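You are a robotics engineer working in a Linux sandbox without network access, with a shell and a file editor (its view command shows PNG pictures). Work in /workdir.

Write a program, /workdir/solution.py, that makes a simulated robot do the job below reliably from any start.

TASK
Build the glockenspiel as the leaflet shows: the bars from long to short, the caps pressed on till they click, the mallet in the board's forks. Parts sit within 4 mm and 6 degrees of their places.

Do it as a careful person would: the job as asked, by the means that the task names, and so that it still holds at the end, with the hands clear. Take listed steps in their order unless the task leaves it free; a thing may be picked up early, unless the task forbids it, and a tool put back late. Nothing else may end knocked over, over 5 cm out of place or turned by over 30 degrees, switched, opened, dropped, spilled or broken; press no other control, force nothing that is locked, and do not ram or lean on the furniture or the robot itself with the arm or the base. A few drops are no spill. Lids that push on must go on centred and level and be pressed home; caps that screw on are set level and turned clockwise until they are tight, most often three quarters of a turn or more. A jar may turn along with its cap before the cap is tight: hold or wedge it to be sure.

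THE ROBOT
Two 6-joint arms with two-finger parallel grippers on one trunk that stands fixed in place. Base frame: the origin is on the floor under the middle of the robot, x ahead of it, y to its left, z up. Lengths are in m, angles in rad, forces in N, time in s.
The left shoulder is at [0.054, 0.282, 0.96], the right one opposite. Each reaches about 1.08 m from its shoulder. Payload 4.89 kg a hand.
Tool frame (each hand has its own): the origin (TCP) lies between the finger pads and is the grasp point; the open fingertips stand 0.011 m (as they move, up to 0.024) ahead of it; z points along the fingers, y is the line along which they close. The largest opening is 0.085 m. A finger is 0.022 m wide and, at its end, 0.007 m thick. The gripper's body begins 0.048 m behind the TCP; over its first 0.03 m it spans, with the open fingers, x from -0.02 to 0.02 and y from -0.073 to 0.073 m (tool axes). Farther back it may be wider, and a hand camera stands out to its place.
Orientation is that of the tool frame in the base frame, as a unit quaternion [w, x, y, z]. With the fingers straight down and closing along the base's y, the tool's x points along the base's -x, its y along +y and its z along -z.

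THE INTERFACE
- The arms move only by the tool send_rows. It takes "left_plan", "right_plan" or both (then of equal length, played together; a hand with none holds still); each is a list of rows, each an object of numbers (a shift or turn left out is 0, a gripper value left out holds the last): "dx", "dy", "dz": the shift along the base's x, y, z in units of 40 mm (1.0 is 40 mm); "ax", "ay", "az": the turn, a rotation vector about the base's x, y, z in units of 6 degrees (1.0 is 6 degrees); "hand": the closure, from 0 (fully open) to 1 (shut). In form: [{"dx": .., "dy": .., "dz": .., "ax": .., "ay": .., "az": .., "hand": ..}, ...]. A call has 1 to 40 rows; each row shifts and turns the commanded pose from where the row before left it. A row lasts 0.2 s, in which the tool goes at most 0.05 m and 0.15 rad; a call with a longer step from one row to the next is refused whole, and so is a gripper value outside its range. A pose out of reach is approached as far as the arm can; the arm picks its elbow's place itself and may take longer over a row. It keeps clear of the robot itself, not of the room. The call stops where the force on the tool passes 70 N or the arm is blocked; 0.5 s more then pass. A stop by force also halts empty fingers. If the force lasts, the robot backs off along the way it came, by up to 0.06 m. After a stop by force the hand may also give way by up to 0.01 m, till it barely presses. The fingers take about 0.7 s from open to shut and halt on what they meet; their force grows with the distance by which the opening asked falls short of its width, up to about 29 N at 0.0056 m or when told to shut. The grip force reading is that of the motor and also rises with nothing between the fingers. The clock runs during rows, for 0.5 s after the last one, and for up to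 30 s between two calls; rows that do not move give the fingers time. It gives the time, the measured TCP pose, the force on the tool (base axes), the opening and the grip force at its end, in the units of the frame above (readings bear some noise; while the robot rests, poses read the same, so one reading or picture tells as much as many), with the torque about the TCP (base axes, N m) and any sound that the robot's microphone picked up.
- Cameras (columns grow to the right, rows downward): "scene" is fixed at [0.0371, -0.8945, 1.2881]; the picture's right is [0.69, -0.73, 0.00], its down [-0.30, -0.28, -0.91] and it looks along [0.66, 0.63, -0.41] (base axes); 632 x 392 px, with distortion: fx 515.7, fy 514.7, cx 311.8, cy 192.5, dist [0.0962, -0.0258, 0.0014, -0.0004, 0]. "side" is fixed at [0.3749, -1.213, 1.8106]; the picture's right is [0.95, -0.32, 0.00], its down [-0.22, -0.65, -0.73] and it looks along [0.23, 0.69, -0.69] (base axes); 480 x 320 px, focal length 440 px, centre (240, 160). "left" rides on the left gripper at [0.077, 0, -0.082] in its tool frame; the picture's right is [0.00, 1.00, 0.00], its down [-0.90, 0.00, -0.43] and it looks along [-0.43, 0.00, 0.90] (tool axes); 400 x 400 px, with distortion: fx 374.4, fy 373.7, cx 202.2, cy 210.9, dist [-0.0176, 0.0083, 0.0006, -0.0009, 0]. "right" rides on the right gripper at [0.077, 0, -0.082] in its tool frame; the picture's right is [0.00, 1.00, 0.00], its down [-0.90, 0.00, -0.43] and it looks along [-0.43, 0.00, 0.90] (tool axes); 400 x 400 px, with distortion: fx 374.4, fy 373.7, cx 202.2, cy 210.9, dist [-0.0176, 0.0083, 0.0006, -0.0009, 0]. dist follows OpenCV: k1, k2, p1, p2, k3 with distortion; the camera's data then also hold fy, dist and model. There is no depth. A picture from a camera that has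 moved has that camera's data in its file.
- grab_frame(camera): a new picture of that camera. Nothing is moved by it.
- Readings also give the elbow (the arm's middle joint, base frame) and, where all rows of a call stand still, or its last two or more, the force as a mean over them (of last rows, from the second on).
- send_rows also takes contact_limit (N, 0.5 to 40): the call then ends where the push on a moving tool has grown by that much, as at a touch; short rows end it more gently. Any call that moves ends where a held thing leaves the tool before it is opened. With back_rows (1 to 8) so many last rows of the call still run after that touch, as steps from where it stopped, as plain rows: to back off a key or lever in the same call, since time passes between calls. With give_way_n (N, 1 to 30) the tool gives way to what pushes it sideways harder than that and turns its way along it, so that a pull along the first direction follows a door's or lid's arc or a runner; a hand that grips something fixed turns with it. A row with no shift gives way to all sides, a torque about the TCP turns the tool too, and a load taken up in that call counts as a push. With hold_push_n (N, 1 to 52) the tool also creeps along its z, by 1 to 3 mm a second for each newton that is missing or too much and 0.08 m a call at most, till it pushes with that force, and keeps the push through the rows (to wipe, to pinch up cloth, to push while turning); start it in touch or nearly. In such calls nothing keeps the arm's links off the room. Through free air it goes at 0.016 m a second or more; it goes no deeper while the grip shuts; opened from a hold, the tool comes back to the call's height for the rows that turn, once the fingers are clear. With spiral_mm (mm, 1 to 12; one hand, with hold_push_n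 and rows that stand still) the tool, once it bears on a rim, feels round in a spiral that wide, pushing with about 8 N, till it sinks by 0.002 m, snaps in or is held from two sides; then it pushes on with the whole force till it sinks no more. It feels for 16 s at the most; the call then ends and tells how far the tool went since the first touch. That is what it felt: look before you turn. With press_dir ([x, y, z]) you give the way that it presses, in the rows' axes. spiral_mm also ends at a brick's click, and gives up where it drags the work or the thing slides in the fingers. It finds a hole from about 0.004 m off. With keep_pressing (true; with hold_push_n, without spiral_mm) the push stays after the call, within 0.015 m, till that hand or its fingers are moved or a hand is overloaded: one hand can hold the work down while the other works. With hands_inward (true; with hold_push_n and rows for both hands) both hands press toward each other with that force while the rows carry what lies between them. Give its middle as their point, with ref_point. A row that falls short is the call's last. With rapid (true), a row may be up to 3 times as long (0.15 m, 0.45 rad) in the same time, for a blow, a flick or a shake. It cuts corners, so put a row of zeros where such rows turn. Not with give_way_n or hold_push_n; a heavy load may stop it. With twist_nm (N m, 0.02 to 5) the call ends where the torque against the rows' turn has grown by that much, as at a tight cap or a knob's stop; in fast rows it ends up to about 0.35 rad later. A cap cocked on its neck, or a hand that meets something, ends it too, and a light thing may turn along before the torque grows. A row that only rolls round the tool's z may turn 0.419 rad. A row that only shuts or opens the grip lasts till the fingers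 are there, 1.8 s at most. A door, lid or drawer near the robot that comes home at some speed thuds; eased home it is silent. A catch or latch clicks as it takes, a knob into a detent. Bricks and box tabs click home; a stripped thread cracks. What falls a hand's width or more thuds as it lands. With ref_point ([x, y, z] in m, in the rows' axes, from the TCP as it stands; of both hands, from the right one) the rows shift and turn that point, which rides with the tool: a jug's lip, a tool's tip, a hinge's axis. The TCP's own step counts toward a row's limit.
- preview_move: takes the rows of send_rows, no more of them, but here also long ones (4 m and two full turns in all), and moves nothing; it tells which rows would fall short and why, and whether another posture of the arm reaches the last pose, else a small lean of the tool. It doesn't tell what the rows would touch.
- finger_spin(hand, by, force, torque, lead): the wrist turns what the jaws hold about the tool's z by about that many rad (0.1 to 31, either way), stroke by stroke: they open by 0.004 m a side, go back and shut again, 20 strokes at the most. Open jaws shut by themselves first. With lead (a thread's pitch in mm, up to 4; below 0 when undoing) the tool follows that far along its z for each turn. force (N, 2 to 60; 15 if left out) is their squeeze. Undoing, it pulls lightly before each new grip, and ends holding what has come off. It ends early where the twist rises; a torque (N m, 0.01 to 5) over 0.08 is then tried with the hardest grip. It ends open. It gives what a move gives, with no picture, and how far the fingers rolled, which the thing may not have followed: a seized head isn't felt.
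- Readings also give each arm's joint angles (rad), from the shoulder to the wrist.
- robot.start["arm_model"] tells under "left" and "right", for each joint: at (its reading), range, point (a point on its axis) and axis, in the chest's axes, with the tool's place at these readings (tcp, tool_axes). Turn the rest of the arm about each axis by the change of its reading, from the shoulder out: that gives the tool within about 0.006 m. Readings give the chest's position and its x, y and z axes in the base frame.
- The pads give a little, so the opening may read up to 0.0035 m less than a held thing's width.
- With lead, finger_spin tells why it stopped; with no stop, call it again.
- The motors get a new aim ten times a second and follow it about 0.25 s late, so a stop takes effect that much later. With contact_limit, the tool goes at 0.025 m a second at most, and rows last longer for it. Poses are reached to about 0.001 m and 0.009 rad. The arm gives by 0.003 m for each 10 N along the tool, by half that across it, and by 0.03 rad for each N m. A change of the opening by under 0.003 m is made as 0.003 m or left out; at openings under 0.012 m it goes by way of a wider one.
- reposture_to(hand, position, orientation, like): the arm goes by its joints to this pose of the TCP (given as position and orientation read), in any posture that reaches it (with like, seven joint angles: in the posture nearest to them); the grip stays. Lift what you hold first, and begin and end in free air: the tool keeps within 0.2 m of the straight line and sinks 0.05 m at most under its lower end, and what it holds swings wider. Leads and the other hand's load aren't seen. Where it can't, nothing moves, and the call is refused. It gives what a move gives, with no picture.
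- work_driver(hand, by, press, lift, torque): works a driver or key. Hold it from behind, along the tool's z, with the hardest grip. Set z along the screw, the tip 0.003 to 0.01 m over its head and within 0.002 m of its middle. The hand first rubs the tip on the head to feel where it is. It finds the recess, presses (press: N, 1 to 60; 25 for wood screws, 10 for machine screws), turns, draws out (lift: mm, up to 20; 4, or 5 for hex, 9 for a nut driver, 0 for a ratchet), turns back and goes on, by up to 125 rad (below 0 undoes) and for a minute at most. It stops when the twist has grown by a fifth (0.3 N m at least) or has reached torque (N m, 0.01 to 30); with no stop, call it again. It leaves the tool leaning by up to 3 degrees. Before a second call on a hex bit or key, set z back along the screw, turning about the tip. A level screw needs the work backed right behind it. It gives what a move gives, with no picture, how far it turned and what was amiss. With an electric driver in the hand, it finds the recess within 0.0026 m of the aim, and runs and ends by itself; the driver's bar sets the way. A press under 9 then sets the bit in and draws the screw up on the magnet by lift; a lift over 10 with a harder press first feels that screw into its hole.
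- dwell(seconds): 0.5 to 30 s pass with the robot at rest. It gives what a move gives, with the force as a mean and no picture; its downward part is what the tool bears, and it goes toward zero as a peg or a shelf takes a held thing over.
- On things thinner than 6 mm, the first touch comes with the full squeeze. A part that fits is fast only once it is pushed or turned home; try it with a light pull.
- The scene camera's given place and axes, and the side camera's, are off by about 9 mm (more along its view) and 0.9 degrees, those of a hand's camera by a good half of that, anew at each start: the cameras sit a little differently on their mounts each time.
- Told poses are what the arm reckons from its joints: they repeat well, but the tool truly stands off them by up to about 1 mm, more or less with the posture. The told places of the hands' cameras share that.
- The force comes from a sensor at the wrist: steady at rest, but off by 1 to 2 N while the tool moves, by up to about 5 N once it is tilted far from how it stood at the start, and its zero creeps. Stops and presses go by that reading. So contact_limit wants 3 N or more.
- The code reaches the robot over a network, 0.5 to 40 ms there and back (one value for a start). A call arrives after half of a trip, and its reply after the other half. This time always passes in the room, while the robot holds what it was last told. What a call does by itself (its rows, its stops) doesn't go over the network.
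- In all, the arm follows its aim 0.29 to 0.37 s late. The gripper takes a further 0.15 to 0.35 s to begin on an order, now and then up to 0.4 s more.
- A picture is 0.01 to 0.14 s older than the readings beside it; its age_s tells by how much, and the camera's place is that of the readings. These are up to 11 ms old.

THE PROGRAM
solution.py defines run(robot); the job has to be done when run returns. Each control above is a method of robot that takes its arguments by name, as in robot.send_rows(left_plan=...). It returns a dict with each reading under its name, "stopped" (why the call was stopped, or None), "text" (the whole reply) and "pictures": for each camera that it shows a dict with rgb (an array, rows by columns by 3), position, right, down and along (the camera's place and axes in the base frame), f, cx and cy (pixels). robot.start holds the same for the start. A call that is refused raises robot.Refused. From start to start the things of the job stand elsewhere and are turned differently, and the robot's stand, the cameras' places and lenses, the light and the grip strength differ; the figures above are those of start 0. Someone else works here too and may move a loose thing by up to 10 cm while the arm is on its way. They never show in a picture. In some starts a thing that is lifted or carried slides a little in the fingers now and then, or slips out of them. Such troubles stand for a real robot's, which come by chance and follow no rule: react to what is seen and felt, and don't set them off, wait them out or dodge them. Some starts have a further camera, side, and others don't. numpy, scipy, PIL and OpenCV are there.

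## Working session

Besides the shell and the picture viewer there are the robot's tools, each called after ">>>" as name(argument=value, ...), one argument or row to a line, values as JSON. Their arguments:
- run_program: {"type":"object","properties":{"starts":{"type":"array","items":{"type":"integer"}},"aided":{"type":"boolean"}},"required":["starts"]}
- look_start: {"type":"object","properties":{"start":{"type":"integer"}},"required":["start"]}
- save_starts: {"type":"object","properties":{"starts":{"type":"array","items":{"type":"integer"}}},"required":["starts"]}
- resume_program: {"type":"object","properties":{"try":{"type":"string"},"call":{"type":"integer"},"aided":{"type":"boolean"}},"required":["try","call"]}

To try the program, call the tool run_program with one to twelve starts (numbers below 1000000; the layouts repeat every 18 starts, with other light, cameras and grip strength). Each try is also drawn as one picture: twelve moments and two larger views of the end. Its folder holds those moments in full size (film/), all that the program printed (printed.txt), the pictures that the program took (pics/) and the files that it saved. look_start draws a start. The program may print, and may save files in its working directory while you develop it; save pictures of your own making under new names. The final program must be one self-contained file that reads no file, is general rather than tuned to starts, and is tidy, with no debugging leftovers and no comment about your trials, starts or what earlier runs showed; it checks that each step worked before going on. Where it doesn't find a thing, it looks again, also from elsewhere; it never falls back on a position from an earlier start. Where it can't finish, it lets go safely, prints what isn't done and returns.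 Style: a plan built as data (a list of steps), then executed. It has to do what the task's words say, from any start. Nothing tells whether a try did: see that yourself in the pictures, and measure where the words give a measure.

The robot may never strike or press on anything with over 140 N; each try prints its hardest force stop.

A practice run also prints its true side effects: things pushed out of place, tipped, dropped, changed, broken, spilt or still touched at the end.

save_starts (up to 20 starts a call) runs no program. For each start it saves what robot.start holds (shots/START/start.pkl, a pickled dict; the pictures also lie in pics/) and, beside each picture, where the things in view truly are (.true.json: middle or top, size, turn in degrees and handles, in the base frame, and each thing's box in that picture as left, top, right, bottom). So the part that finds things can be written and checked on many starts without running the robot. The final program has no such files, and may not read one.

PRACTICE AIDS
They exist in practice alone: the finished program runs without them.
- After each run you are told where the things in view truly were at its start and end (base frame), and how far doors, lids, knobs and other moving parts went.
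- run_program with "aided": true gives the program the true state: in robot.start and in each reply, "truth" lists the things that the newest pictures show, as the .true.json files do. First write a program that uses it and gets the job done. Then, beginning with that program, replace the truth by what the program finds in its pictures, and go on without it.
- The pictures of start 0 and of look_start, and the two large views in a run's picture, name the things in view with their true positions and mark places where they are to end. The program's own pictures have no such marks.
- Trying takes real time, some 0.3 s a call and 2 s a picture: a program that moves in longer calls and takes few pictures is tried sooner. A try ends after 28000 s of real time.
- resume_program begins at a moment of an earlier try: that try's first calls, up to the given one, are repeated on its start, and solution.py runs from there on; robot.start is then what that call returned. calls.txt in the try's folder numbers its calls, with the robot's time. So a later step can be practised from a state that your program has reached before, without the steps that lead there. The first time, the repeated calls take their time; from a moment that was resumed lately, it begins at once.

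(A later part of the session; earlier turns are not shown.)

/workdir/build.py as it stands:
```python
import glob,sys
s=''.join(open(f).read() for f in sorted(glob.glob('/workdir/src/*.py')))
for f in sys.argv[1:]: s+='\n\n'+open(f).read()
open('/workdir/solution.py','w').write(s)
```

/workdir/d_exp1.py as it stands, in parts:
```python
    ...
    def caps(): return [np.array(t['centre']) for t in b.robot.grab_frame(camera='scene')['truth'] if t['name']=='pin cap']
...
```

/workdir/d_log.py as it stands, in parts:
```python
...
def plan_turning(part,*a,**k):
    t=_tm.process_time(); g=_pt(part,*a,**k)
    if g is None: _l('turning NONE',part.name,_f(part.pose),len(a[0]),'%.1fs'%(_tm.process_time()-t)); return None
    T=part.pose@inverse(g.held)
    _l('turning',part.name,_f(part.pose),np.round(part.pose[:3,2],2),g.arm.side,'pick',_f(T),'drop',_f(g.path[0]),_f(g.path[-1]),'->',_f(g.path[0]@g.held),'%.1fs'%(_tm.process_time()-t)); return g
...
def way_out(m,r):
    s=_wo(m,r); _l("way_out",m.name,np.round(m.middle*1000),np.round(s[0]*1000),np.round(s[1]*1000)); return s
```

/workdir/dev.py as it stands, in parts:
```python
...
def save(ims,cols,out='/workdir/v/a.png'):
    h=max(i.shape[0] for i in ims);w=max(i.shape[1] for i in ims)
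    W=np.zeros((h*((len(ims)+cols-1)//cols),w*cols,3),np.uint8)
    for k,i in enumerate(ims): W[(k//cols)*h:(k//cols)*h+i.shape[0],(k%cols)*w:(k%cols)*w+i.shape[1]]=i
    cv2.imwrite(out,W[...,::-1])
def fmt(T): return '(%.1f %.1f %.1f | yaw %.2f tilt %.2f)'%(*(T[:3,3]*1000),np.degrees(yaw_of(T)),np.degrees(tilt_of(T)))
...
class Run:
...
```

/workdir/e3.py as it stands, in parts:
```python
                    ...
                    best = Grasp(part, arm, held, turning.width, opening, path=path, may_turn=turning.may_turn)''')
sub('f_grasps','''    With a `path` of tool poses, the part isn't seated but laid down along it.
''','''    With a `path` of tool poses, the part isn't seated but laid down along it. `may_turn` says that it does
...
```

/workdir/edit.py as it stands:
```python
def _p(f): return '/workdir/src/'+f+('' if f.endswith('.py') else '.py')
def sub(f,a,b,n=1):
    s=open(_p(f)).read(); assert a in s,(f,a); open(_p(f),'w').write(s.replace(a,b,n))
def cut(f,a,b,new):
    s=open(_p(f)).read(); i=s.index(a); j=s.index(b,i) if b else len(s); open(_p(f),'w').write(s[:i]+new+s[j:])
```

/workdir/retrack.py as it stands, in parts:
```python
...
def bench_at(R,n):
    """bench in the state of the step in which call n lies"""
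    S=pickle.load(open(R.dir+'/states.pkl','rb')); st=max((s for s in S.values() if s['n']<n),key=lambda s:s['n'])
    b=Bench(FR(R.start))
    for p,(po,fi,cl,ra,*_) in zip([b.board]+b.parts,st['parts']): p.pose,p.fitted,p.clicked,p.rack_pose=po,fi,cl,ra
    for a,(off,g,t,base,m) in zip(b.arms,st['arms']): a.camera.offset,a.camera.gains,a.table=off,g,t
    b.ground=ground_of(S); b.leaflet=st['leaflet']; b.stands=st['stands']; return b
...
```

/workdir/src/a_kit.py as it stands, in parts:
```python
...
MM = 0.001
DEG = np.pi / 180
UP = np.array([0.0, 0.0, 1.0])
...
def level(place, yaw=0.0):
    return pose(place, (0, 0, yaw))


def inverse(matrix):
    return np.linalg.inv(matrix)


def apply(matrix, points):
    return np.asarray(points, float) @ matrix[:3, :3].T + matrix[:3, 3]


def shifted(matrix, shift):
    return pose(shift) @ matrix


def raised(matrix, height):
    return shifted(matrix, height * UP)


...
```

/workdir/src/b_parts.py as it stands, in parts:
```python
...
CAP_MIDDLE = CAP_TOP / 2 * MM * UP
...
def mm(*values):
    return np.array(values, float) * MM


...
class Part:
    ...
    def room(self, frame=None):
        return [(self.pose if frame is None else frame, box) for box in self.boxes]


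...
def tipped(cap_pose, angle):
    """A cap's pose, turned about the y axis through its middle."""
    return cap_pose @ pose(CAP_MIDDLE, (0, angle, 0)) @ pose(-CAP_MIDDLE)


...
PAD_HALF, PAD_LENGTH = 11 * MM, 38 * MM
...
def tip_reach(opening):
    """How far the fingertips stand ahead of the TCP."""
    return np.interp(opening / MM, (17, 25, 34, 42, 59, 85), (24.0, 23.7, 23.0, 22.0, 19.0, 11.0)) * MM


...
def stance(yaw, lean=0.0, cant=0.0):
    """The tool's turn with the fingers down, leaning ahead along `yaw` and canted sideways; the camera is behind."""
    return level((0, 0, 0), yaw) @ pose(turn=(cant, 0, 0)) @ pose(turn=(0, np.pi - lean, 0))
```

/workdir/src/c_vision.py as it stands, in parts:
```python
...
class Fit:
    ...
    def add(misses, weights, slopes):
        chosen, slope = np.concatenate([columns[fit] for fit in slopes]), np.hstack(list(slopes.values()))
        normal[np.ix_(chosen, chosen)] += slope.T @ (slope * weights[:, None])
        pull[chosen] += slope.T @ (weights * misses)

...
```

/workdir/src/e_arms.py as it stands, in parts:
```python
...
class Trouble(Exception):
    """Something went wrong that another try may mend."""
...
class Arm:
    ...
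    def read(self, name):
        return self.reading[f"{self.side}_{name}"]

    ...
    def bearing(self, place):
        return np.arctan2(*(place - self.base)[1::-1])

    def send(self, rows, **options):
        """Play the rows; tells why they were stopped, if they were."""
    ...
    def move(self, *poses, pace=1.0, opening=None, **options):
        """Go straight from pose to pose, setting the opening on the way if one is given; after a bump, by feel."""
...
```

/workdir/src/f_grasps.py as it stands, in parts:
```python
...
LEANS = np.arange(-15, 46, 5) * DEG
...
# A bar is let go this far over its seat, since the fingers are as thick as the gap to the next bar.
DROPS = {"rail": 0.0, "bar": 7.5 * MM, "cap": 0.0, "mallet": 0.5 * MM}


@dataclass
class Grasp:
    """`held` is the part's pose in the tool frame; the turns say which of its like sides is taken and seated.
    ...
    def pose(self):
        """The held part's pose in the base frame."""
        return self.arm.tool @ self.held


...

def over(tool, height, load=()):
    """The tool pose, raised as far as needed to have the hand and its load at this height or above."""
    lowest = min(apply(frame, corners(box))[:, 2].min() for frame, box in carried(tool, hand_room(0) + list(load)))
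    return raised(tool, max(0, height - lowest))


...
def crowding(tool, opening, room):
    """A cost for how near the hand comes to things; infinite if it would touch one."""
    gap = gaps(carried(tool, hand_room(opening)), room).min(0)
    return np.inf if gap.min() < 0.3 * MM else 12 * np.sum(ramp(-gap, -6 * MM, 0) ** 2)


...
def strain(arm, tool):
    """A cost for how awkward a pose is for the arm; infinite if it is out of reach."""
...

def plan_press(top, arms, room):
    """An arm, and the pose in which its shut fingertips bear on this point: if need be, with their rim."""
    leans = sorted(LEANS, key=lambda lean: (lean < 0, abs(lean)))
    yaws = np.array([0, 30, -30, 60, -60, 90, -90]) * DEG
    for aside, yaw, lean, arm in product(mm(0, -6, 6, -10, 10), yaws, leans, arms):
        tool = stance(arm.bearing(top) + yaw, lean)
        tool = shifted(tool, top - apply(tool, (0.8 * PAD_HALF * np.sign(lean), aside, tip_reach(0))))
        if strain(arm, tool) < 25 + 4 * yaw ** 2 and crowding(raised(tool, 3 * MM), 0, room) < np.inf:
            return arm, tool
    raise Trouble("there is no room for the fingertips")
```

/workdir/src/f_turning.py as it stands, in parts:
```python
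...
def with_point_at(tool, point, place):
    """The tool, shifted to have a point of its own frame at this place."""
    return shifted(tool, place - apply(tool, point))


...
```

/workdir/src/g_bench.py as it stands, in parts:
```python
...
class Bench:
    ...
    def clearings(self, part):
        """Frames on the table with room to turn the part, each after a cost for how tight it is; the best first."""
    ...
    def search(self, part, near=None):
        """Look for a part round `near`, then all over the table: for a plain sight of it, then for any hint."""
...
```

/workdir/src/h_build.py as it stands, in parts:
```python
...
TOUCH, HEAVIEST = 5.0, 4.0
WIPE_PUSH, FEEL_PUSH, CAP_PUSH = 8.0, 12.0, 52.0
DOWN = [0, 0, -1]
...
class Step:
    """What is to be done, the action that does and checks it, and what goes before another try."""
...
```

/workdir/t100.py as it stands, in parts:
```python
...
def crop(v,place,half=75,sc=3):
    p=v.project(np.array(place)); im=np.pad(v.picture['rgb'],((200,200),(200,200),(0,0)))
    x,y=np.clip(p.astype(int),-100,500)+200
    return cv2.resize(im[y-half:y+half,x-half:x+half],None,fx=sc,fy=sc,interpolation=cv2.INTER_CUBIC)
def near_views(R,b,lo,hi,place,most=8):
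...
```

```bash
cd /workdir && awk '/examined #353/,/examined #381/' runs/055_start232/log.txt | grep -E "touch|draw_out|truth|way_out" | cut -c1-170; echo; awk '/examined #406/,/examined #436/' runs/055_start228/log.txt | grep -E "touch|draw_out|truth|way_out" | cut -c1-170; cat > t114.py <<'EOF'
from t100 import *
ims=[]
for name,lo,hi,place in (('055_start232',348,354,(1.012,.194,.726)),('055_start228',400,407,(.743,-.192,.736)),('055_start231',350,356,(.951,-.169,.736))):
    R=Run(name); b=bench_at(R,lo)
    vs=near_views(R,b,lo,hi,np.array(place),3); print(name,[v.n for v in vs])
    ims+=[crop(v,place,100,1.5) for v in vs]+[np.zeros((9,9,3),np.uint8)]*(3-len(vs))
save(ims,3)
EOF
python3 t114.py
```

```text
way_out pink bar's cap [1011.  194.  726.] [1011.  194.  732.] [-32.   0.   0.]
   truth #355 pin cap [1.012, 0.193, 0.726] yaw 84.0 tilt 90
   #355 touch l n1 {'contact_limit': 5.0} t560 [1001.5  191.5  757.2] F [2.3, -0.8, 0.7] w0.0 the force on the tool changed   
   truth #356 pin cap [1.012, 0.193, 0.727] yaw 84.0 tilt 90
   #356 draw_out l n3 {'hold_push_n': 8.0, 'press_dir': [0, 0, -1]} t561 [1001.7  190.8  757.2] F [0.7, -0.5, 8.4] w0.0   
   truth #357 pin cap [1.01, 0.18, 0.727] yaw -97.0 tilt 90
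   #357 draw_out l n11 {'hold_push_n': 8.0, 'press_dir': [0, 0, -1]} t564 [972.1 191.1 744.5] F [9.1, -0.4, 10.0] w0.0   
   #358 draw_out l n3  t566 [969.3 190.5 777.4] F [2.6, -0.7, -1.2] w0.0   
way_out pink bar's cap [1011.  181.  726.] [1011.  181.  732.] [-32.   0.   0.]
   truth #369 pin cap [1.01, 0.179, 0.726] yaw -96.0 tilt 90
   #369 touch l n1 {'contact_limit': 5.0} t583 [1001.   177.7  757.6] F [1.4, -1.1, 0.6] w0.0 the force on the tool changed   
   #370 draw_out l n3 {'hold_push_n': 8.0, 'press_dir': [0, 0, -1]} t584 [1000.7  176.9  757.1] F [1.7, -2.5, 9.1] w0.0   
   #371 draw_out l n11 {'hold_push_n': 8.0, 'press_dir': [0, 0, -1]} t587 [971.  178.2 744.3] F [8.7, -0.7, 9.8] w0.0   
   #372 draw_out l n3  t588 [968.1 178.  776.9] F [2.3, -0.9, -0.8] w0.0   

way_out pink bar's cap [ 743. -192.  736.] [ 743. -192.  742.] [-28. -16.   0.]
   #408 touch r n1 {'contact_limit': 5.0} t648 [ 736.  -197.7  766. ] F [-0.7, 0.2, 0.8] w0.0 the force on the tool changed   
   #409 draw_out r n3 {'hold_push_n': 8.0, 'press_dir': [0, 0, -1]} t649 [ 736.1 -197.6  765.4] F [-2.6, -0.5, 9.0] w0.0   
   #410 draw_out r n11 {'hold_push_n': 8.0, 'press_dir': [0, 0, -1]} t652 [ 711.  -212.7  753.6] F [6.1, 3.5, 7.1] w0.0   
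   #411 draw_out r n3  t653 [ 707.9 -213.7  788.1] F [-0.3, 0.4, -1.0] w0.0   
way_out pink bar's cap [ 742. -192.  736.] [ 742. -192.  742.] [-28. -16.   0.]
   #422 touch r n1 {'contact_limit': 5.0} t675 [ 735.9 -196.6  766. ] F [-0.9, -0.1, 0.5] w0.0 the force on the tool changed   
   #423 draw_out r n3 {'hold_push_n': 8.0, 'press_dir': [0, 0, -1]} t676 [ 735.1 -196.8  765.4] F [-1.7, -0.1, 8.4] w0.0   
   #424 draw_out r n11 {'hold_push_n': 8.0, 'press_dir': [0, 0, -1]} t679 [ 710.8 -212.1  753.4] F [4.2, 4.8, 7.7] w0.0   
   #425 draw_out r n3  t680 [ 707.3 -213.3  788.4] F [-0.8, 0.4, -0.8] w0.0   
055_start232 [353, 351, 349]
055_start228 [402, 404, 406]
055_start231 [353, 351, 355]
```

View /workdir/v/a.png

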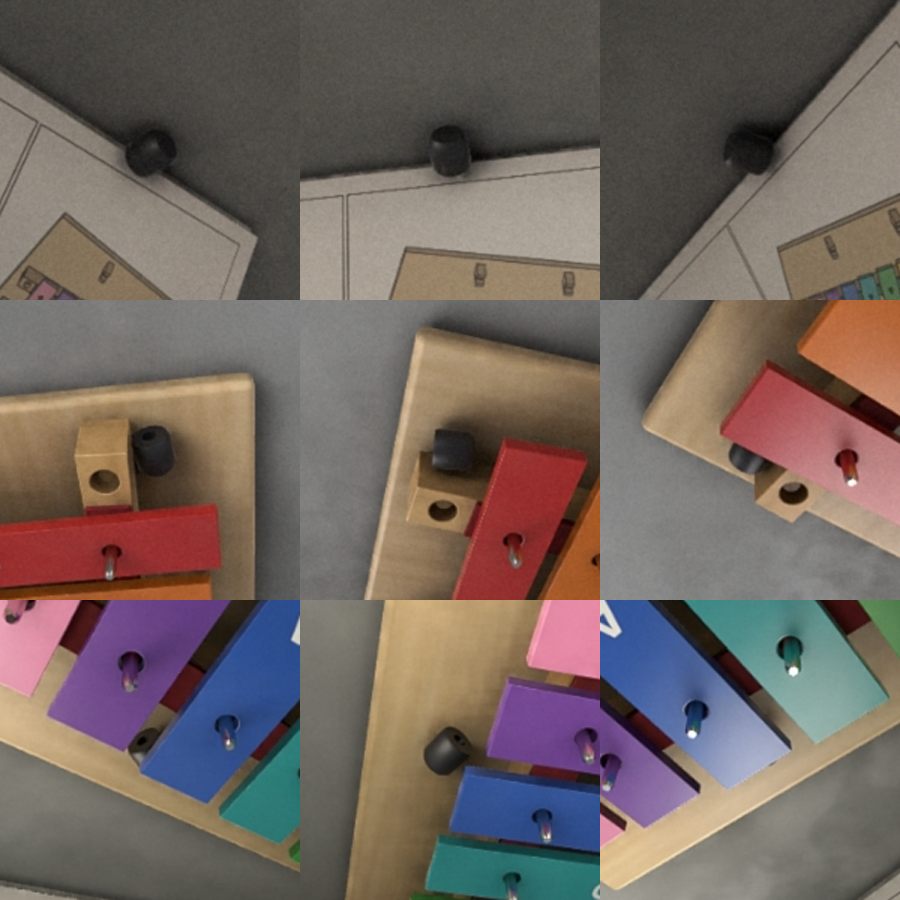

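```bash
cd /workdir && sed -n '1,/^def way_out/p' src/f_turning.py; sed -n '/^def leaflet_room/,/^def /p' src/d_finding.py; cat t109.py | head -40
```

```text
# ---------------------------------------------------------------- turning a part that lies wrong
# It is taken at one lean of the tool and laid down at another; the difference turns it. Each pair of leans
# has its cost. Like leans, and the shiftings of long parts, only move it to where the arm gets at it better.

CAP_LEANS = [(-55, 35, 0), (35, -55, 5), (-45, 35, 10), (-40, 35, 20), (30, -45, 25),
             (0, 0, 200), (15, 15, 200), (30, 15, 200), (30, 30, 200)]
RAIL_LEANS = [(8, -65, 0), (0, -68, 15)]
BAR_LEANS = [(25, -75, 5), (35, -65, 0), (-35, 65, 10), (-45, 55, 10)]
SHIFT_BITES = [(5, 0), (2.2, 15), (0.5, 40)]  # how much deeper than needed the pads reach (mm), and the cost
# The piece of the table that has to be free for it.
CLEARINGS = {"cap": mm((-20, 20), (-20, 20), (0, 20)), "rail": mm((-152, 152), (-15, 15), (0, 30)),
             "bar": mm((-110, 100), (-20, 20), (0, 30)), "mallet": mm((-115, 115), (-20, 20), (0, 30))}


@dataclass
class Turning:
    """Its cost, the width between the pads, the tool's pose at the part, and its path in a clearing's frame."""
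    cost: float
    width: float
    pick: np.ndarray
    path: list
    may_turn: bool = False


def with_point_at(tool, point, place):
    """The tool, shifted to have a point of its own frame at this place."""
    return shifted(tool, place - apply(tool, point))


def touching_down(tool, load, x=0.0):
    """The tool, shifted to have the lowest edge of a box that it holds on the ground, at this x."""
    frame, box = load
    points = apply(tool @ frame, corners(box))
    return shifted(tool, (x, 0, -MM) - points[points[:, 2].argsort()[:2]].mean(0))


def cap_turnings(cap):
    """A cap is turned by about a quarter turn toward upright."""
    top = cap.pose[:3, 2]
    along = np.arctan2(top[1], top[0])
    for first, second, cost in CAP_LEANS:
        lean, aside = first * DEG, first / 55 * 5 * MM
        depth = (5.3 * MM - (PAD_HALF - abs(aside)) * abs(np.sin(lean))) / np.cos(lean)
        point = (aside, 0, tip_reach(cap.hold.width) - depth)
        drop = over(with_point_at(stance(0, second * DEG), point, CAP_MIDDLE), 1.5 * MM)
        for turn in np.arange(12) * 30 * DEG if top[2] < -0.9 or first == second else HALF_TURNS:
            pick = with_point_at(stance(along + turn, lean), point, cap.middle)
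            if (drop @ inverse(pick) @ cap.pose)[2, 2] > top[2] - 0.3:
                yield Turning(cost + 100 * abs(np.sin(2 * turn)) * np.hypot(*top[:2]), cap.hold.width, pick, [drop])


def rail_turnings(rail):
    """A rail on its side is taken by two of its pins, and turned so far that it settles upright."""
    ground = rail.pose @ inverse(ON_ITS_SIDE)
    pins = Hold(*mm(PIN_XS[1] - PIN_XS[0] + 4, 0, 16, 7))
    for (first, second, cost), pair in product(RAIL_LEANS, (0, -1, 1, -2, 2)):
        grip = grip_pose(pins, first * DEG, 0, 0, np.pi / 2, 0)
        front = apply(grip, [(x, 0, tip_reach(pins.width)) for x in (-PAD_HALF, PAD_HALF)])[:, 1].max()
        pick = ground @ shifted(grip, (pair * BAR_PITCH * MM, -1.3 * MM - front, 0))
        drop = touching_down(stance(np.pi / 2, second * DEG), rail.room(inverse(pick) @ rail.pose)[0])
        yield Turning(cost + 15 * abs(pair), pins.width, pick, [over(drop, 1.5 * MM)])


def bar_turnings(bar):
    """A bar is taken by one end and set on the other, leaning over; it then swivels between the pads till it lies."""
    half = bar.boxes[0][0, 1]
    for (first, second, cost), turn in product(BAR_LEANS, HALF_TURNS):
        way, reach = np.sign(first), 2 * half - 15 * MM
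        pivot = np.array([way * (half - reach), 0, BAR_TOP / 2 * MM])
        grip = grip_pose(bar.hold, first * DEG, 0, pivot[0], 0, 0)
        pick, point = turned(bar.pose, turn) @ grip, apply(inverse(grip), pivot)
        touch = touching_down(stance(0, second * DEG), bar.room(inverse(grip))[0], -way * 0.1)
        foot = apply(touch, point) * (1, 1, 0)
        path = [with_point_at(stance(0, second * DEG * (1 - share)), point,
                              foot + reach * np.array([way * np.sin(share * np.pi / 2), 0, np.cos(share * np.pi / 2)]))
                for share in np.arange(1, 7) / 6]
        yield Turning(cost, bar.hold.width, pick, [touch] + [over(tool, 3 * MM) for tool in path])


def shiftings(part):
    """A long part is taken crosswise, anywhere along it, and laid down as nearly flat as the hand can."""
    box, others, along = part.boxes[0], part.room()[1:], part.pose[:3, 0]
    axis, across = pose(part.middle), unit(np.cross(UP, along))
    axis[:3, :3] = np.c_[along, across, np.cross(along, across)]
    steps, least_bite = np.ptp(box[0]) // (BAR_PITCH * MM), box[2, 1] - part.hold.shallowest
    period = 2 * np.pi if part.kind == "bar" else np.pi / 2  # the roll from one side that it may rest on to the next
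    for turn, cant in product(HALF_TURNS, np.arange(-48, 49, 6) * DEG):
        frame = turned(axis, turn) @ pose(turn=(cant, 0, 0))
        lie = inverse(frame) @ part.pose
        _, y, z = apply(lie, corners(box)).T
        pinched = min(z[y > y.max() - 3 * MM].max(), z[y < y.min() + 3 * MM].max())
        roll = (np.arctan2(-lie[1, 2], lie[2, 2]) + period / 2) % period - period / 2
        for (bite, more), lean in product(SHIFT_BITES, np.array([0, 15, 30, -15]) * DEG):
            hold = Hold(np.ptp(y), pinched - least_bite - bite * MM, z.max(), pinched)
            cost = 200 + more + (abs(lean) + abs(cant)) / DEG + 100 * abs(np.sin(2 * roll))
            grip = grip_pose(hold, lean, 0, 0, 0, -np.inf)
            rest = pose(turn=(np.clip(-roll, -45 * DEG, 45 * DEG), 0, 0))
            drop = over(rest @ grip, 1.5 * MM, part.room(inverse(grip) @ lie) + hand_room(hold.width + RELEASE_SPARE))
            for offset in np.arange(-steps, steps + 1) * BAR_PITCH / 2 * MM:
                pick = frame @ shifted(grip, (offset, 0, 0))
                if not others or gaps(carried(pick, hand_room(hold.width)), others).min() > MM:
                    yield Turning(cost + 0.4 * abs(offset) / MM, hold.width, pick, [shifted(drop, (offset, 0, 0))],
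                                  may_turn=True)


def turnings_of(part):
    if part.kind == "cap":
        yield from cap_turnings(part)
        return
    if part.face_down:
        yield from bar_turnings(part)
    if part.kind == "rail" and part.fallen(part.pose):
        yield from rail_turnings(part)
    yield from shiftings(part)


def plan_turning(part, clearings, arms, room):
    """The easiest grasp that turns the part in one of the clearings (cost and frame); None if there is none."""
    turnings = sorted(turnings_of(part), key=lambda turning: turning.cost)
    best_cost, best = np.inf, None
    for turning, arm, spare in product(turnings, arms, SPARES):
        opening, held = turning.width + spare, inverse(turning.pick) @ part.pose
        cost = turning.cost + strain(arm, turning.pick) + wariness(arm, turning.pick) + (SPARES[0] - spare) / MM
        if cost >= best_cost or pinches(turning.pick, turning.width, room):
            continue
        cost += crowding(turning.pick, opening, room)
        top = (turning.path[-1] @ held)[:3, 2]
        for more, frame in clearings if cost < best_cost else []:
            path = [frame @ tool for tool in turning.path]
            total = cost + more + 40 * (np.hypot(*top[:2]) + frame[:3, :3] @ top @ heading(arm.bearing(frame[:3, 3])))
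            if total < best_cost and (total := total + max(strain(arm, path[end]) for end in (0, -1))) < best_cost:
                total += max(crowding(tool, turning.width + RELEASE_SPARE, room) for tool in path)
                if total < best_cost:
                    best_cost = total
                    best = Grasp(part, arm, held, turning.width, opening, path=path, may_turn=turning.may_turn)
    return best


def way_out(part, room):
def leaflet_room(points, table):
    """The room of the sheet on which most of these points lie, down to the table."""
    points = points[points[:, 2] > table + 30 * MM]
    if len(points) < 20:
        return []
    triples = points[np.random.default_rng(0).integers(len(points), size=(200, 3))]
    normals = unit(np.cross(triples[:, 1] - triples[:, 0], triples[:, 2] - triples[:, 0]))
    near = np.abs(np.einsum("tpk,tk->tp", points - triples[:, :1], normals)) < 5 * MM
    sheet = points[near[(near.sum(1) * normals.any(1)).argmax()]]
    normal = np.linalg.svd(sheet - sheet.mean(0), full_matrices=False)[2][2]
    normal *= -np.sign(normal @ (sheet.mean(0) * (1, 1, 0)))
    across = unit(np.cross(UP, normal))
    frame = pose(sheet.mean(0))
    frame[:3, :3] = np.c_[across, np.cross(normal, across), normal]
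    low, high = (np.percentile(apply(inverse(frame), sheet), share, axis=0) for share in (0.5, 99.5))
    foot = (table - frame[2, 3]) / frame[2, 1]
    margin = 20 * MM
    return [(frame, np.array([(low[0] - margin, high[0] + margin), (foot - 0.05, high[1] + margin), (-0.1, 2 * MM)]))]
from t104 import *
for name,pn,n,lo in (('045_start209','blue bar',586,580),('045_start214','teal bar',666,660),('045_start207','mallet',804,798),('045_start207','mallet',890,884),('045_start225','yellow bar',373,367),('045_start225','yellow bar',397,391),('045_start211','blue bar',420,414),('045_start211','blue bar',460,454),('045_start202','pink bar',671,665),('045_start211','pink bar',585,579),('045_start213','green bar',381,375),('045_start213','green bar',434,428),('044_start225','green bar',511,470),('044_start202','yellow bar',247,211)):
    R=Run(name); b=bench_at(R,n); b.busy=b.arms[0]; part=[p for p in b.parts if p.name==pn][0]; part.handled=True
    T=[t for _,k,r in R.rec[:n] for t in r.get('truth') or [] if t['name'].replace('felted ','')==pn][-1]; place=np.array(T['centre'])
    vs=near_views(R,b,lo,n,place,12); part.pose=None
    b.busy=b.arms[vs[0].camera is b.arms[1].camera]; vs=[v for v in vs if v.camera is vs[0].camera][:3]; w=b.board.pose; tr=apart(place,w[:3,3])<0.2 and b.track(vs); print('   tracked',bool(tr),fd(difference(w,b.board.pose)))
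    t=time.process_time(); ok=b.find(part,vs,place,0.25); print(name,pn,len(vs),T['centre'],T['yaw'],T['tilt'],'->',ok and fmt(part.pose),'%.1fs'%(time.process_time()-t))
    if ok and not(tilt_of(part.pose)<25*DEG and plan_grasp(part,b.goal(part),b.arms,b.room(without=part))):
        g=plan_turning(part,b.clearings(part),b.arms,b.room(without=part)); P=g and part.pose@inverse(g.held)
        print('      shift',g and ('cant %.0f lean %.0f w %.1f/%.1f'%(np.degrees(np.arcsin(P[2,1])),np.degrees(np.arcsin(P[2,0])),g.width*1000,g.opening*1000),fmt(g.path[0]@g.held)),'%.1fs'%(time.process_time()-t))
```

```bash
cd /workdir && cp -r src src_bak_ctx11a && cat > e1.py <<'EOF'
from edit import *
sub('f_grasps','''    yaws = np.array([0, 30, -30, 60, -60, 90, -90]) * DEG
    for aside, yaw, lean, arm in product(mm(0, -6, 6, -10, 10), yaws, leans, arms):
        tool = stance(arm.bearing(top) + yaw, lean)
        tool = shifted(tool, top - apply(tool, (0.8 * PAD_HALF * np.sign(lean), aside, tip_reach(0))))
''','''    yaws = sorted(np.arange(-90, 91, 15) * DEG, key=abs)
    for rim, aside, yaw, lean, arm in product(mm(9, 13, 15), mm(0, -6, 6, -10, 10), yaws, leans, arms):
        tool = stance(arm.bearing(top) + yaw, lean)
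        tool = shifted(tool, top - apply(tool, (rim * np.sign(lean), aside, tip_reach(0))))
''')
sub('h_build','''        if part.kind == "cap":
            arm.send([{}] * 3, hold_push_n=WIPE_PUSH, press_dir=DOWN)
            arm.move(shifted(arm.tool, shift), pace=0.08, hold_push_n=WIPE_PUSH, press_dir=DOWN)
        else:
            arm.move(raised(arm.tool, 2 * MM), shifted(arm.tool, shift + 2 * MM * UP), contact_limit=TOUCH)
''','''        start, limit = (raised(arm.tool, -2 * MM), 4 * TOUCH) if part.kind == "cap" else (raised(arm.tool, 2 * MM), TOUCH)
        arm.move(start, shifted(start, shift), contact_limit=limit)
''')
sub('h_build','WIPE_PUSH, FEEL_PUSH, CAP_PUSH = 8.0, 12.0, 52.0','FEEL_PUSH, CAP_PUSH = 12.0, 52.0')
EOF
python3 e1.py && cat > t115.py <<'EOF'
from retrack import *
import time
for name,n,mid,yaw,tip in (('055_start232',353,(1011,194,725.5),165,90),('055_start228',406,(743,-192,735.7),105,90),('055_start231',355,(951,-169,736.2),-150,90),('055_start228',1700,(736,-179,735.7),45,90),('055_start230',1300,(927,-174,735.5),66,90)):
    R=Run(name); b=bench_at(R,n); b.busy=b.arms[0]; cap=b.caps[7]
    for c in b.loose_caps: c.pose=None
    cap.pose=tipped(level(mm(*mid)-CAP_MIDDLE,yaw*DEG),tip*DEG); room=b.room(without=cap)
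    t=time.process_time(); g=plan_turning(cap,b.clearings(cap),b.arms,room); place,shift=way_out(cap,room)
    print(name,np.round(apply(inverse(b.board.pose),cap.middle)*1000),'grasp',g and fmt(cap.pose@inverse(g.held)),'shift',np.round(shift*1000),end=' ')
    try:
        arm,T=plan_press(place,b.arms,room); print(arm.side,fmt(T),np.round(apply(inverse(T),place)*1000),'%.1fs'%(time.process_time()-t))
    except Trouble as e: print(e,'%.1fs'%(time.process_time()-t))
EOF
python3 build.py && python3 t115.py; grep -E "way_out" runs/055_start230/log.txt | tail -3;  grep -E "way_out" runs/055_start228/log.txt | tail -8
```

```text
055_start232 [-276.  232.    6.] grasp None shift [-32.   0.   0.] left (1002.7 196.0 756.2 | yaw 166.63 tilt 140.00) [ 9.  0. 24.] 0.3s
055_start228 [-138.   77.   17.] grasp None shift [-28. -16.   0.] right (734.6 -195.5 766.9 | yaw -116.53 tilt 175.00) [-9. -6. 24.] 0.7s
055_start231 [54. 85. 16.] grasp None shift [31. -8.  0.] right (958.2 -177.4 767.9 | yaw -164.26 tilt 170.00) [ 9. 10. 24.] 0.6s
055_start228 [-123.   85.   16.] grasp None shift [-23. -23.   0.] right (730.2 -192.6 767.2 | yaw -70.37 tilt 175.00) [-13. -10.  24.] 2.9s
055_start230 [-127.  -50.   16.] grasp None shift [  8. -31.   0.] right (924.2 -186.1 767.0 | yaw -74.16 tilt 175.00) [-13.  -6.  24.] 1.2s
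way_out pink bar's cap [ 928. -175.  735.] [ 928. -175.  742.] [28. 16.  0.]
way_out pink bar's cap [ 927. -175.  735.] [ 927. -175.  742.] [ 16. -28.   0.]
way_out pink bar's cap [ 927. -175.  735.] [ 927. -175.  742.] [ 16. -28.   0.]
way_out pink bar's cap [ 730. -196.  736.] [ 730. -196.  742.] [ -8. -31.   0.]
way_out pink bar's cap [ 736. -179.  736.] [ 736. -179.  742.] [ -8. -31.   0.]
way_out purple bar's cap [ 736. -179.  736.] [ 736. -179.  742.] [ -8. -31.   0.]
way_out purple bar's cap [ 736. -179.  736.] [ 736. -179.  742.] [ -8. -31.   0.]
way_out purple bar's cap [730. -91. 735.] [730. -91. 742.] [-32.   0.   0.]
way_out pink bar's cap [ 736. -179.  736.] [ 736. -179.  742.] [ -8. -31.   0.]
way_out purple bar's cap [ 736. -179.  736.] [ 736. -179.  742.] [ -8. -31.   0.]
way_out purple bar's cap [ 736. -179.  736.] [ 736. -179.  742.] [ -8. -31.   0.]
```

```bash
cd /workdir && cat > e2.py <<'EOF'
from edit import *
cut('f_grasps','def plan_press(top, arms, room):','    raise Trouble("there is no room for the fingertips")','''def plan_press(top, arms, room):
    """An arm, and the pose in which its shut fingertips bear on this point: if need be, with their rim."""
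    yaws = sorted(np.arange(-90, 91, 15) * DEG, key=abs)
    for (x, y), yaw, lean, arm in product(BEARINGS, yaws, sorted(LEANS, key=abs), arms):
        if lean == 0 or lean * x > 0:
            tool = with_point_at(stance(arm.bearing(top) + yaw, lean), (x, y, tip_reach(0)), top)
            if strain(arm, tool) < 25 + 4 * yaw ** 2 and crowding(raised(tool, 3 * MM), 0, room) < np.inf:
                return arm, tool
''')
EOF
cat edit.py; python3 e2.py; tail -14 src/f_grasps.py
```

```text
def _p(f): return '/workdir/src/'+f+('' if f.endswith('.py') else '.py')
def sub(f,a,b,n=1):
    s=open(_p(f)).read(); assert a in s,(f,a); open(_p(f),'w').write(s.replace(a,b,n))
def cut(f,a,b,new):
    s=open(_p(f)).read(); i=s.index(a); j=s.index(b,i) if b else len(s); open(_p(f),'w').write(s[:i]+new+s[j:])
                best_cost = cost + seat_cost + pick_cost
                best = Grasp(part, arm, inverse(grip), hold.width, opening, pick_turn, seat_turn)
    return best


def plan_press(top, arms, room):
    """An arm, and the pose in which its shut fingertips bear on this point: if need be, with their rim."""
    yaws = sorted(np.arange(-90, 91, 15) * DEG, key=abs)
    for (x, y), yaw, lean, arm in product(BEARINGS, yaws, sorted(LEANS, key=abs), arms):
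        if lean == 0 or lean * x > 0:
            tool = with_point_at(stance(arm.bearing(top) + yaw, lean), (x, y, tip_reach(0)), top)
            if strain(arm, tool) < 25 + 4 * yaw ** 2 and crowding(raised(tool, 3 * MM), 0, room) < np.inf:
                return arm, tool
    raise Trouble("there is no room for the fingertips")
```

```bash
cd /workdir && cat > e3.py <<'EOF'
from edit import *
W='''def with_point_at(tool, point, place):
    """The tool, shifted to have a point of its own frame at this place."""
    return shifted(tool, place - apply(tool, point))


'''
sub('f_turning',W,'')
sub('f_grasps','def over(tool, height, load=()):',W+'def over(tool, height, load=()):')
sub('f_grasps','''"mallet": 0.5 * MM}
''','''"mallet": 0.5 * MM}
# Points with which the shut fingertips may bear on a cap, from their middle to just beyond their rim.
BEARINGS = sorted(product(mm(0, 9, -9, 13, -13, 15, -15), mm(0, 6, -6, 10, -10)),
                  key=lambda point: np.hypot(point[0] / 11, point[1] / 7.5))
''')
sub('h_build','''        start, limit = (raised(arm.tool, -2 * MM), 4 * TOUCH) if part.kind == "cap" else (raised(arm.tool, 2 * MM), TOUCH)
        arm.move(start, shifted(start, shift), contact_limit=limit)
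''','''        height, limit = (-2 * MM, 4 * TOUCH) if part.kind == "cap" else (2 * MM, TOUCH)
        arm.move(raised(arm.tool, height), shifted(arm.tool, shift + height * UP), contact_limit=limit)
''')
EOF
python3 e3.py && python3 build.py && python3 t115.py
cat > d_regroup.py <<'EOF'
_mp7=make_plan; _WATCH.add('pin cap')
def make_plan(b,bu):
    P=[s for s in _mp7(b,bu) if not any(w in s.words for w in('mallet','check'))]
    return [Step('regroup',bu.regroup,(b.caps[-1],))]+P
TRIES=2
EOF
python3 mkresume.py 055_start230 "fit the pink bar's cap" 2 d_regroup.py
```

```text
055_start232 [-276.  232.    6.] grasp None shift [-32.   0.   0.] left (1002.7 196.0 756.2 | yaw 166.63 tilt 140.00) [ 9.  0. 24.] 0.3s
055_start228 [-138.   77.   17.] grasp None shift [-28. -16.   0.] right (737.3 -193.9 766.2 | yaw 108.47 tilt 180.00) [-0.  6. 24.] 0.3s
055_start231 [54. 85. 16.] grasp None shift [31. -8.  0.] right (959.6 -168.9 768.6 | yaw -179.26 tilt 170.00) [13.  0. 24.] 0.6s
055_start228 [-123.   85.   16.] grasp None shift [-23. -23.   0.] right (737.0 -192.0 766.2 | yaw -85.37 tilt 180.00) [-13.   0.  24.] 1.6s
055_start230 [-127.  -50.   16.] grasp None shift [  8. -31.   0.] right (923.8 -186.6 766.0 | yaw -104.16 tilt 180.00) [-13.   0.  24.] 0.9s
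055_start230 call 1114
```

>>> resume_program(
  try="055_start230",
  call=1114,
  aided=true,
)

```text
start 230: the program ran to its end; ended at 1892 s after 0 calls; force stops 0; side effects: none; picture: runs/056_start230/film.png
truly, at the start (base frame, m): glockenspiel board middle [0.886, -0.045, 0.735], turned 85.0 degrees; red felted rail middle [0.843, -0.247, 0.739], turned 0.0 degrees; green felted rail middle [0.904, -0.294, 0.736], turned 3.0 degrees; red bar middle [0.765, 0.275, 0.734], turned -96.0 degrees; orange bar middle [0.971, 0.27, 0.734], turned -76.0 degrees; yellow bar middle [0.754, 0.165, 0.734], turned -96.0 degrees; green bar middle [0.945, 0.377, 0.734], turned -76.0 degrees; teal bar middle [0.983, 0.217, 0.734], turned -76.0 degrees; blue bar middle [0.771, 0.33, 0.734], turned -96.0 degrees; purple bar middle [0.958, 0.324, 0.734], turned -76.0 degrees; pink bar middle [0.76, 0.22, 0.734], turned -96.0 degrees; mallet middle [0.706, -0.037, 0.741], turned -89.0 degrees; pin cap middle [0.749, -0.463, 0.726], turned -164.0 degrees; pin cap middle [0.703, -0.387, 0.726], turned 53.0 degrees; pin cap middle [1.091, -0.394, 0.726], turned 91.0 degrees; pin cap middle [1.009, -0.446, 0.726], turned 72.0 degrees
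truly, at the end (base frame, m): glockenspiel board middle [0.888, -0.044, 0.735], turned 85.0 degrees; red felted rail middle [0.833, -0.04, 0.748], turned 82.0 degrees; green felted rail middle [0.907, -0.046, 0.745], turned 88.0 degrees; red bar middle [0.86, -0.156, 0.753], turned -95.0 degrees; orange bar middle [0.862, -0.124, 0.753], turned -95.0 degrees; yellow bar middle [0.865, -0.091, 0.753], turned -95.0 degrees; green bar middle [0.868, -0.06, 0.753], turned -95.0 degrees; teal bar middle [0.87, -0.028, 0.753], turned -95.0 degrees; blue bar middle [0.873, 0.004, 0.753], turned -95.0 degrees; purple bar middle [0.876, 0.038, 0.753], turned -95.0 degrees; pink bar middle [0.879, 0.069, 0.753], turned -94.0 degrees; mallet middle [0.706, -0.037, 0.741], turned -89.0 degrees; pin cap middle [0.84, 0.008, 0.763], turned -79.0 degrees; pin cap middle [0.835, -0.024, 0.763], turned 106.0 degrees; pin cap middle [0.927, -0.174, 0.736], turned 66.0 degrees; pin cap middle [0.844, 0.039, 0.763], turned 144.0 degrees
6, in regroup
    if part and part.handled and apart(self.left_at, bench.goal(part)[:3, 3]) < 80 * MM:
                                 ~~~~~^^^^^^^^^^^^^^^^^^^^^^^^^^^^^^^^^^^^^^^
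  File "solution.py", line 78, in apart
    return np.linalg.norm((np.asarray(a) - b)[..., :2], axis=-1)
                           ~~~~~~~~~~~~~~^~~
TypeError: unsupported operand type(s) for -: 'NoneType' and 'float'
```

```bash
cd /workdir; grep -E "^(STEP|TROUBLE|turning|way_out|examined.*True|hole)|truth|touch|draw_out" runs/056_start230/log.txt | cut -c1-150 | head -60
```

```text
STEP regroup after #0
```

```bash
cd /workdir && sed -i "s/    return \[Step('regroup'/    bu.left_at=b.board.pose[:3,3]+(0.2,0,0)\n    return [Step('regroup'/" d_regroup.py && cat d_regroup.py && python3 mkresume.py 055_start230 "fit the pink bar's cap" 2 d_regroup.py
```

```text
_mp7=make_plan; _WATCH.add('pin cap')
def make_plan(b,bu):
    P=[s for s in _mp7(b,bu) if not any(w in s.words for w in('mallet','check'))]
    bu.left_at=b.board.pose[:3,3]+(0.2,0,0)
    return [Step('regroup',bu.regroup,(b.caps[-1],))]+P
TRIES=2
055_start230 call 1114
```

>>> resume_program(
  try="055_start230",
  call=1114,
  aided=true,
)

```text
start 230: the program ran to its end; ended at 2389 s after 262 calls; force stops 0; side effects: none; picture: runs/057_start230/film.png
truly, at the start (base frame, m): glockenspiel board middle [0.886, -0.045, 0.735], turned 85.0 degrees; red felted rail middle [0.843, -0.247, 0.739], turned 0.0 degrees; green felted rail middle [0.904, -0.294, 0.736], turned 3.0 degrees; red bar middle [0.765, 0.275, 0.734], turned -96.0 degrees; orange bar middle [0.971, 0.27, 0.734], turned -76.0 degrees; yellow bar middle [0.754, 0.165, 0.734], turned -96.0 degrees; green bar middle [0.945, 0.377, 0.734], turned -76.0 degrees; teal bar middle [0.983, 0.217, 0.734], turned -76.0 degrees; blue bar middle [0.771, 0.33, 0.734], turned -96.0 degrees; purple bar middle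 [0.958, 0.324, 0.734], turned -76.0 degrees; pink bar middle [0.76, 0.22, 0.734], turned -96.0 degrees; mallet middle [0.706, -0.037, 0.741], turned -89.0 degrees; pin cap middle [0.749, -0.463, 0.726], turned -164.0 degrees; pin cap middle [0.703, -0.387, 0.726], turned 53.0 degrees; pin cap middle [1.091, -0.394, 0.726], turned 91.0 degrees; pin cap middle [1.009, -0.446, 0.726], turned 72.0 degrees
truly, at the end (base frame, m): glockenspiel board middle [0.888, -0.044, 0.735], turned 85.0 degrees; red felted rail middle [0.832, -0.04, 0.748], turned 82.0 degrees; green felted rail middle [0.907, -0.046, 0.745], turned 88.0 degrees; red bar middle [0.859, -0.155, 0.753], turned -95.0 degrees; orange bar middle [0.863, -0.123, 0.753], turned -95.0 degrees; yellow bar middle [0.865, -0.091, 0.753], turned -95.0 degrees; green bar middle [0.868, -0.06, 0.753], turned -95.0 degrees; teal bar middle [0.871, -0.028, 0.753], turned -95.0 degrees; blue bar middle [0.874, 0.004, 0.753], turned -95.0 degrees; purple bar middle [0.877, 0.037, 0.753], turned -95.0 degrees; pink bar middle [0.879, 0.069, 0.753], turned -95.0 degrees; mallet middle [0.706, -0.037, 0.741], turned -89.0 degrees; pin cap middle [0.839, 0.008, 0.763], turned -79.0 degrees; pin cap middle [0.834, -0.024, 0.763], turned 105.0 degrees; pin cap middle [0.848, 0.071, 0.763], turned 176.0 degrees; pin cap middle [0.843, 0.039, 0.763], turned 144.0 degrees
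Leaving a cap for later: a fallen cap couldn't be stood up.
Trying to fit the pink bar's cap: a fallen cap couldn't be stood up.
```

```bash
cd /workdir; grep -E "^(STEP|TROUBLE|turning|way_out|examined.*True|hole)|truth|touch|draw_out" runs/057_start230/log.txt | cut -c1-150 | head -50
```

```text
STEP regroup after #0
   truth #1 pin cap [0.927, -0.174, 0.736] yaw 66.0 tilt 90
hole_end (921.9 -171.5 735.2|y-30.0 t90.0) [ 0.87 -0.5  -0.  ]
examined #33 (926.8 -174.9 728.5|y0.0 t0.0) 0.82 True
turning NONE pink bar's cap (921.9 -171.5 735.2|y-30.0 t90.0) 1084 0.0s
way_out pink bar's cap [ 928. -175.  735.] [ 928. -175.  742.] [  8. -31.   0.]
   truth #35 pin cap [0.927, -0.175, 0.736] yaw 66.0 tilt 92
   #35 touch r n1 {'contact_limit': 5.0} t1957 [ 925.  -187.3  765.8] F [-0.1, 0.3, 1.6] w0.0 the force on the tool changed   
   truth #36 pin cap [0.926, -0.175, 0.735] yaw 66.0 tilt 90
   #36 draw_out r n2 {'contact_limit': 20.0} t1959 [ 932.7 -218.6  763.5] F [0.2, 0.8, 0.5] w0.0   
   #37 draw_out r n3  t1961 [ 932.8 -218.4  803.9] F [0.2, 0.0, -0.2] w0.0   
hole_end (921.3 -172.5 735.2|y-30.0 t90.0) [ 0.87 -0.5  -0.  ]
examined #45 (926.2 -176.4 728.7|y-0.0 t0.0) 0.86 True
turning NONE pink bar's cap (921.3 -172.5 735.2|y-30.0 t90.0) 1084 0.0s
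way_out pink bar's cap [ 927. -176.  735.] [ 927. -176.  742.] [  8. -31.   0.]
   truth #47 pin cap [0.927, -0.175, 0.735] yaw 66.0 tilt 91
   #47 touch r n1 {'contact_limit': 5.0} t1982 [ 924.2 -187.7  765.8] F [0.1, 0.3, 2.0] w0.0 the force on the tool changed   
   truth #48 pin cap [0.926, -0.175, 0.735] yaw 66.0 tilt 90
   #48 draw_out r n2 {'contact_limit': 20.0} t1984 [ 932.4 -219.2  763.4] F [-0.2, 0.9, 0.0] w0.0   
   #49 draw_out r n3  t1985 [ 932.2 -219.3  803.6] F [0.6, 0.2, -0.4] w0.0   
hole_end (921.3 -172.5 735.2|y-30.0 t90.0) [ 0.87 -0.5  -0.  ]
examined #57 (926.5 -175.6 728.7|y-0.0 t0.0) 0.84 True
turning NONE pink bar's cap (921.3 -172.5 735.2|y-30.0 t90.0) 1084 0.0s
way_out pink bar's cap [ 927. -176.  735.] [ 927. -176.  742.] [  8. -31.   0.]
   truth #59 pin cap [0.927, -0.175, 0.735] yaw 66.0 tilt 91
   #59 touch r n1 {'contact_limit': 5.0} t2006 [ 924.1 -188.9  765.5] F [-0.1, -0.2, 1.7] w0.0 the force on the tool changed   
   truth #60 pin cap [0.926, -0.176, 0.736] yaw 67.0 tilt 90
   #60 draw_out r n2 {'contact_limit': 20.0} t2008 [ 932.  -219.3  763. ] F [-0.1, 1.1, 0.4] w0.0   
   #61 draw_out r n3  t2009 [ 932.  -219.3  803.5] F [0.1, 0.1, 0.0] w0.0   
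hole_end (920.9 -173.1 735.2|y-30.0 t90.0) [ 0.87 -0.5  -0.  ]
examined #69 (926.2 -176.1 728.7|y0.0 t0.0) 0.86 True
turning NONE pink bar's cap (920.9 -173.1 735.2|y-30.0 t90.0) 1084 0.0s
way_out pink bar's cap [ 927. -176.  735.] [ 927. -176.  742.] [  8. -31.   0.]
   truth #71 pin cap [0.927, -0.175, 0.735] yaw 67.0 tilt 91
   #71 touch r n1 {'contact_limit': 5.0} t2030 [ 923.6 -189.   765. ] F [0.2, 0.1, 1.3] w0.0 the force on the tool changed   
   truth #72 pin cap [0.925, -0.179, 0.736] yaw 70.0 tilt 90
   #72 draw_out r n2 {'contact_limit': 20.0} t2032 [ 931.4 -219.4  762.4] F [-0.3, 0.8, 0.6] w0.0   
   #73 draw_out r n3  t2034 [ 931.2 -219.6  802.6] F [0.0, 0.3, 0.1] w0.0   
hole_end (931.0 -182.9 735.2|y150.0 t90.0) [-0.87  0.5   0.  ]
examined #81 (924.4 -179.1 728.7|y0.0 t0.0) 0.96 True
turning NONE pink bar's cap (931.0 -182.9 735.2|y150.0 t90.0) 1084 0.0s
way_out pink bar's cap [ 925. -180.  735.] [ 925. -180.  742.] [ 16. -28.   0.]
   truth #83 pin cap [0.925, -0.178, 0.735] yaw 70.0 tilt 90
   #83 touch r n1 {'contact_limit': 5.0} t2054 [ 923.2 -188.6  765.9] F [-0.4, -0.2, 0.6] w0.0 the force on the tool changed   
   truth #84 pin cap [0.924, -0.182, 0.735] yaw 76.0 tilt 90
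   #84 draw_out r n2 {'contact_limit': 20.0} t2056 [ 938.2 -215.8  763.4] F [0.1, 0.7, 0.7] w0.0   
   #85 draw_out r n3  t2058 [ 938.9 -216.1  803.4] F [0.0, 0.3, 0.1] w0.0   
hole_end (931.0 -184.3 735.2|y165.0 t90.0) [-0.97  0.26  0.  ]
examined #93 (924.0 -182.9 728.7|y-0.0 t0.0) 0.97 True
turning NONE pink bar's cap (931.0 -184.3 735.2|y165.0 t90.0) 1084 0.0s
```

```bash
cd /workdir; cat > wipes.py <<'EOF'
import sys,re,glob,numpy as np
for d in sorted(glob.glob('runs/%s*'%sys.argv[1])):
    L=open(d+'/log.txt').read().split('\n'); print(d)
    for i,l in enumerate(L):
        if l.startswith('way_out') and 'cap' in l:
            v=[np.array(x.split(),float) for x in re.findall(r'\[(.*?)\]',l)]
            pre=next((k for k in L[i::-1] if k.startswith('hole_end')),'')
            t=next((k for k in L[i:i+14] if ' touch ' in k),None); w=next((k for k in L[i:i+14] if 'draw_out' in k),'')
            nx=next((k for k in L[i+1:] if k.startswith('hole_end')),None)
            def mid(k):
                p=np.array(re.search(r'\((\S+) (\S+) (\S+)\|',k).groups(),float); return p+6.5*np.array(re.search(r'\[(.*?)\]',k).group(1).split(),float)
            ax=np.array(re.search(r'\[(.*?)\]',pre).group(1).split(),float); u=v[2]/np.linalg.norm(v[2])
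            print(' ',v[0],'dir',v[2][:2],'axis.dir %.2f up %.1f'%(abs(ax@u),ax[2]),'tcp',t and np.round(np.array(re.search(r't\d+ \[(.*?)\]',t).group(1).split(),float)-v[1]),'moved',nx and np.round(mid(nx)-v[0])[:2], 'STOP' if 'force on' in w else '')
EOF
python3 wipes.py 057
```

```text
runs/057_start230
  [ 928. -175.  735.] dir [  8. -31.] axis.dir 0.70 up -0.0 tcp [ -3. -12.  24.] moved [-1. -1.] 
  [ 927. -176.  735.] dir [  8. -31.] axis.dir 0.70 up -0.0 tcp [ -3. -12.  24.] moved [-0.  0.] 
  [ 927. -176.  735.] dir [  8. -31.] axis.dir 0.70 up -0.0 tcp [ -3. -13.  24.] moved [-0. -0.] 
  [ 927. -176.  735.] dir [  8. -31.] axis.dir 0.70 up -0.0 tcp [ -3. -13.  23.] moved [-2. -4.] 
  [ 925. -180.  735.] dir [ 16. -28.] axis.dir 0.87 up 0.0 tcp [-2. -9. 24.] moved [-0. -3.] 
  [ 925. -183.  735.] dir [ 16. -28.] axis.dir 0.71 up 0.0 tcp [ 2. -8. 24.] moved [-1. -3.] 
  [ 924. -186.  735.] dir [ 23. -23.] axis.dir 0.87 up 0.0 tcp [ 0.  0. 24.] moved [-1. -4.] 
  [ 923. -190.  735.] dir [ 28. -16.] axis.dir 0.97 up -0.0 tcp [ 1.  1. 24.] moved [0. 2.] 
  [ 923. -189.  735.] dir [ 28. -16.] axis.dir 0.87 up -0.0 tcp [ 0.  1. 24.] moved [ 0. -7.] 
  [ 923. -196.  735.] dir [31. -8.] axis.dir 0.97 up 0.0 tcp [ 0.  0. 24.] moved [-1.  0.] 
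  [ 922. -196.  735.] dir [31. -8.] axis.dir 0.72 up 0.0 tcp [ 1. -1. 24.] moved [ 1. -0.] 
  [ 923. -196.  735.] dir [31. -8.] axis.dir 0.72 up 0.0 tcp [ 0. -0. 24.] moved [119. -64.] 
```

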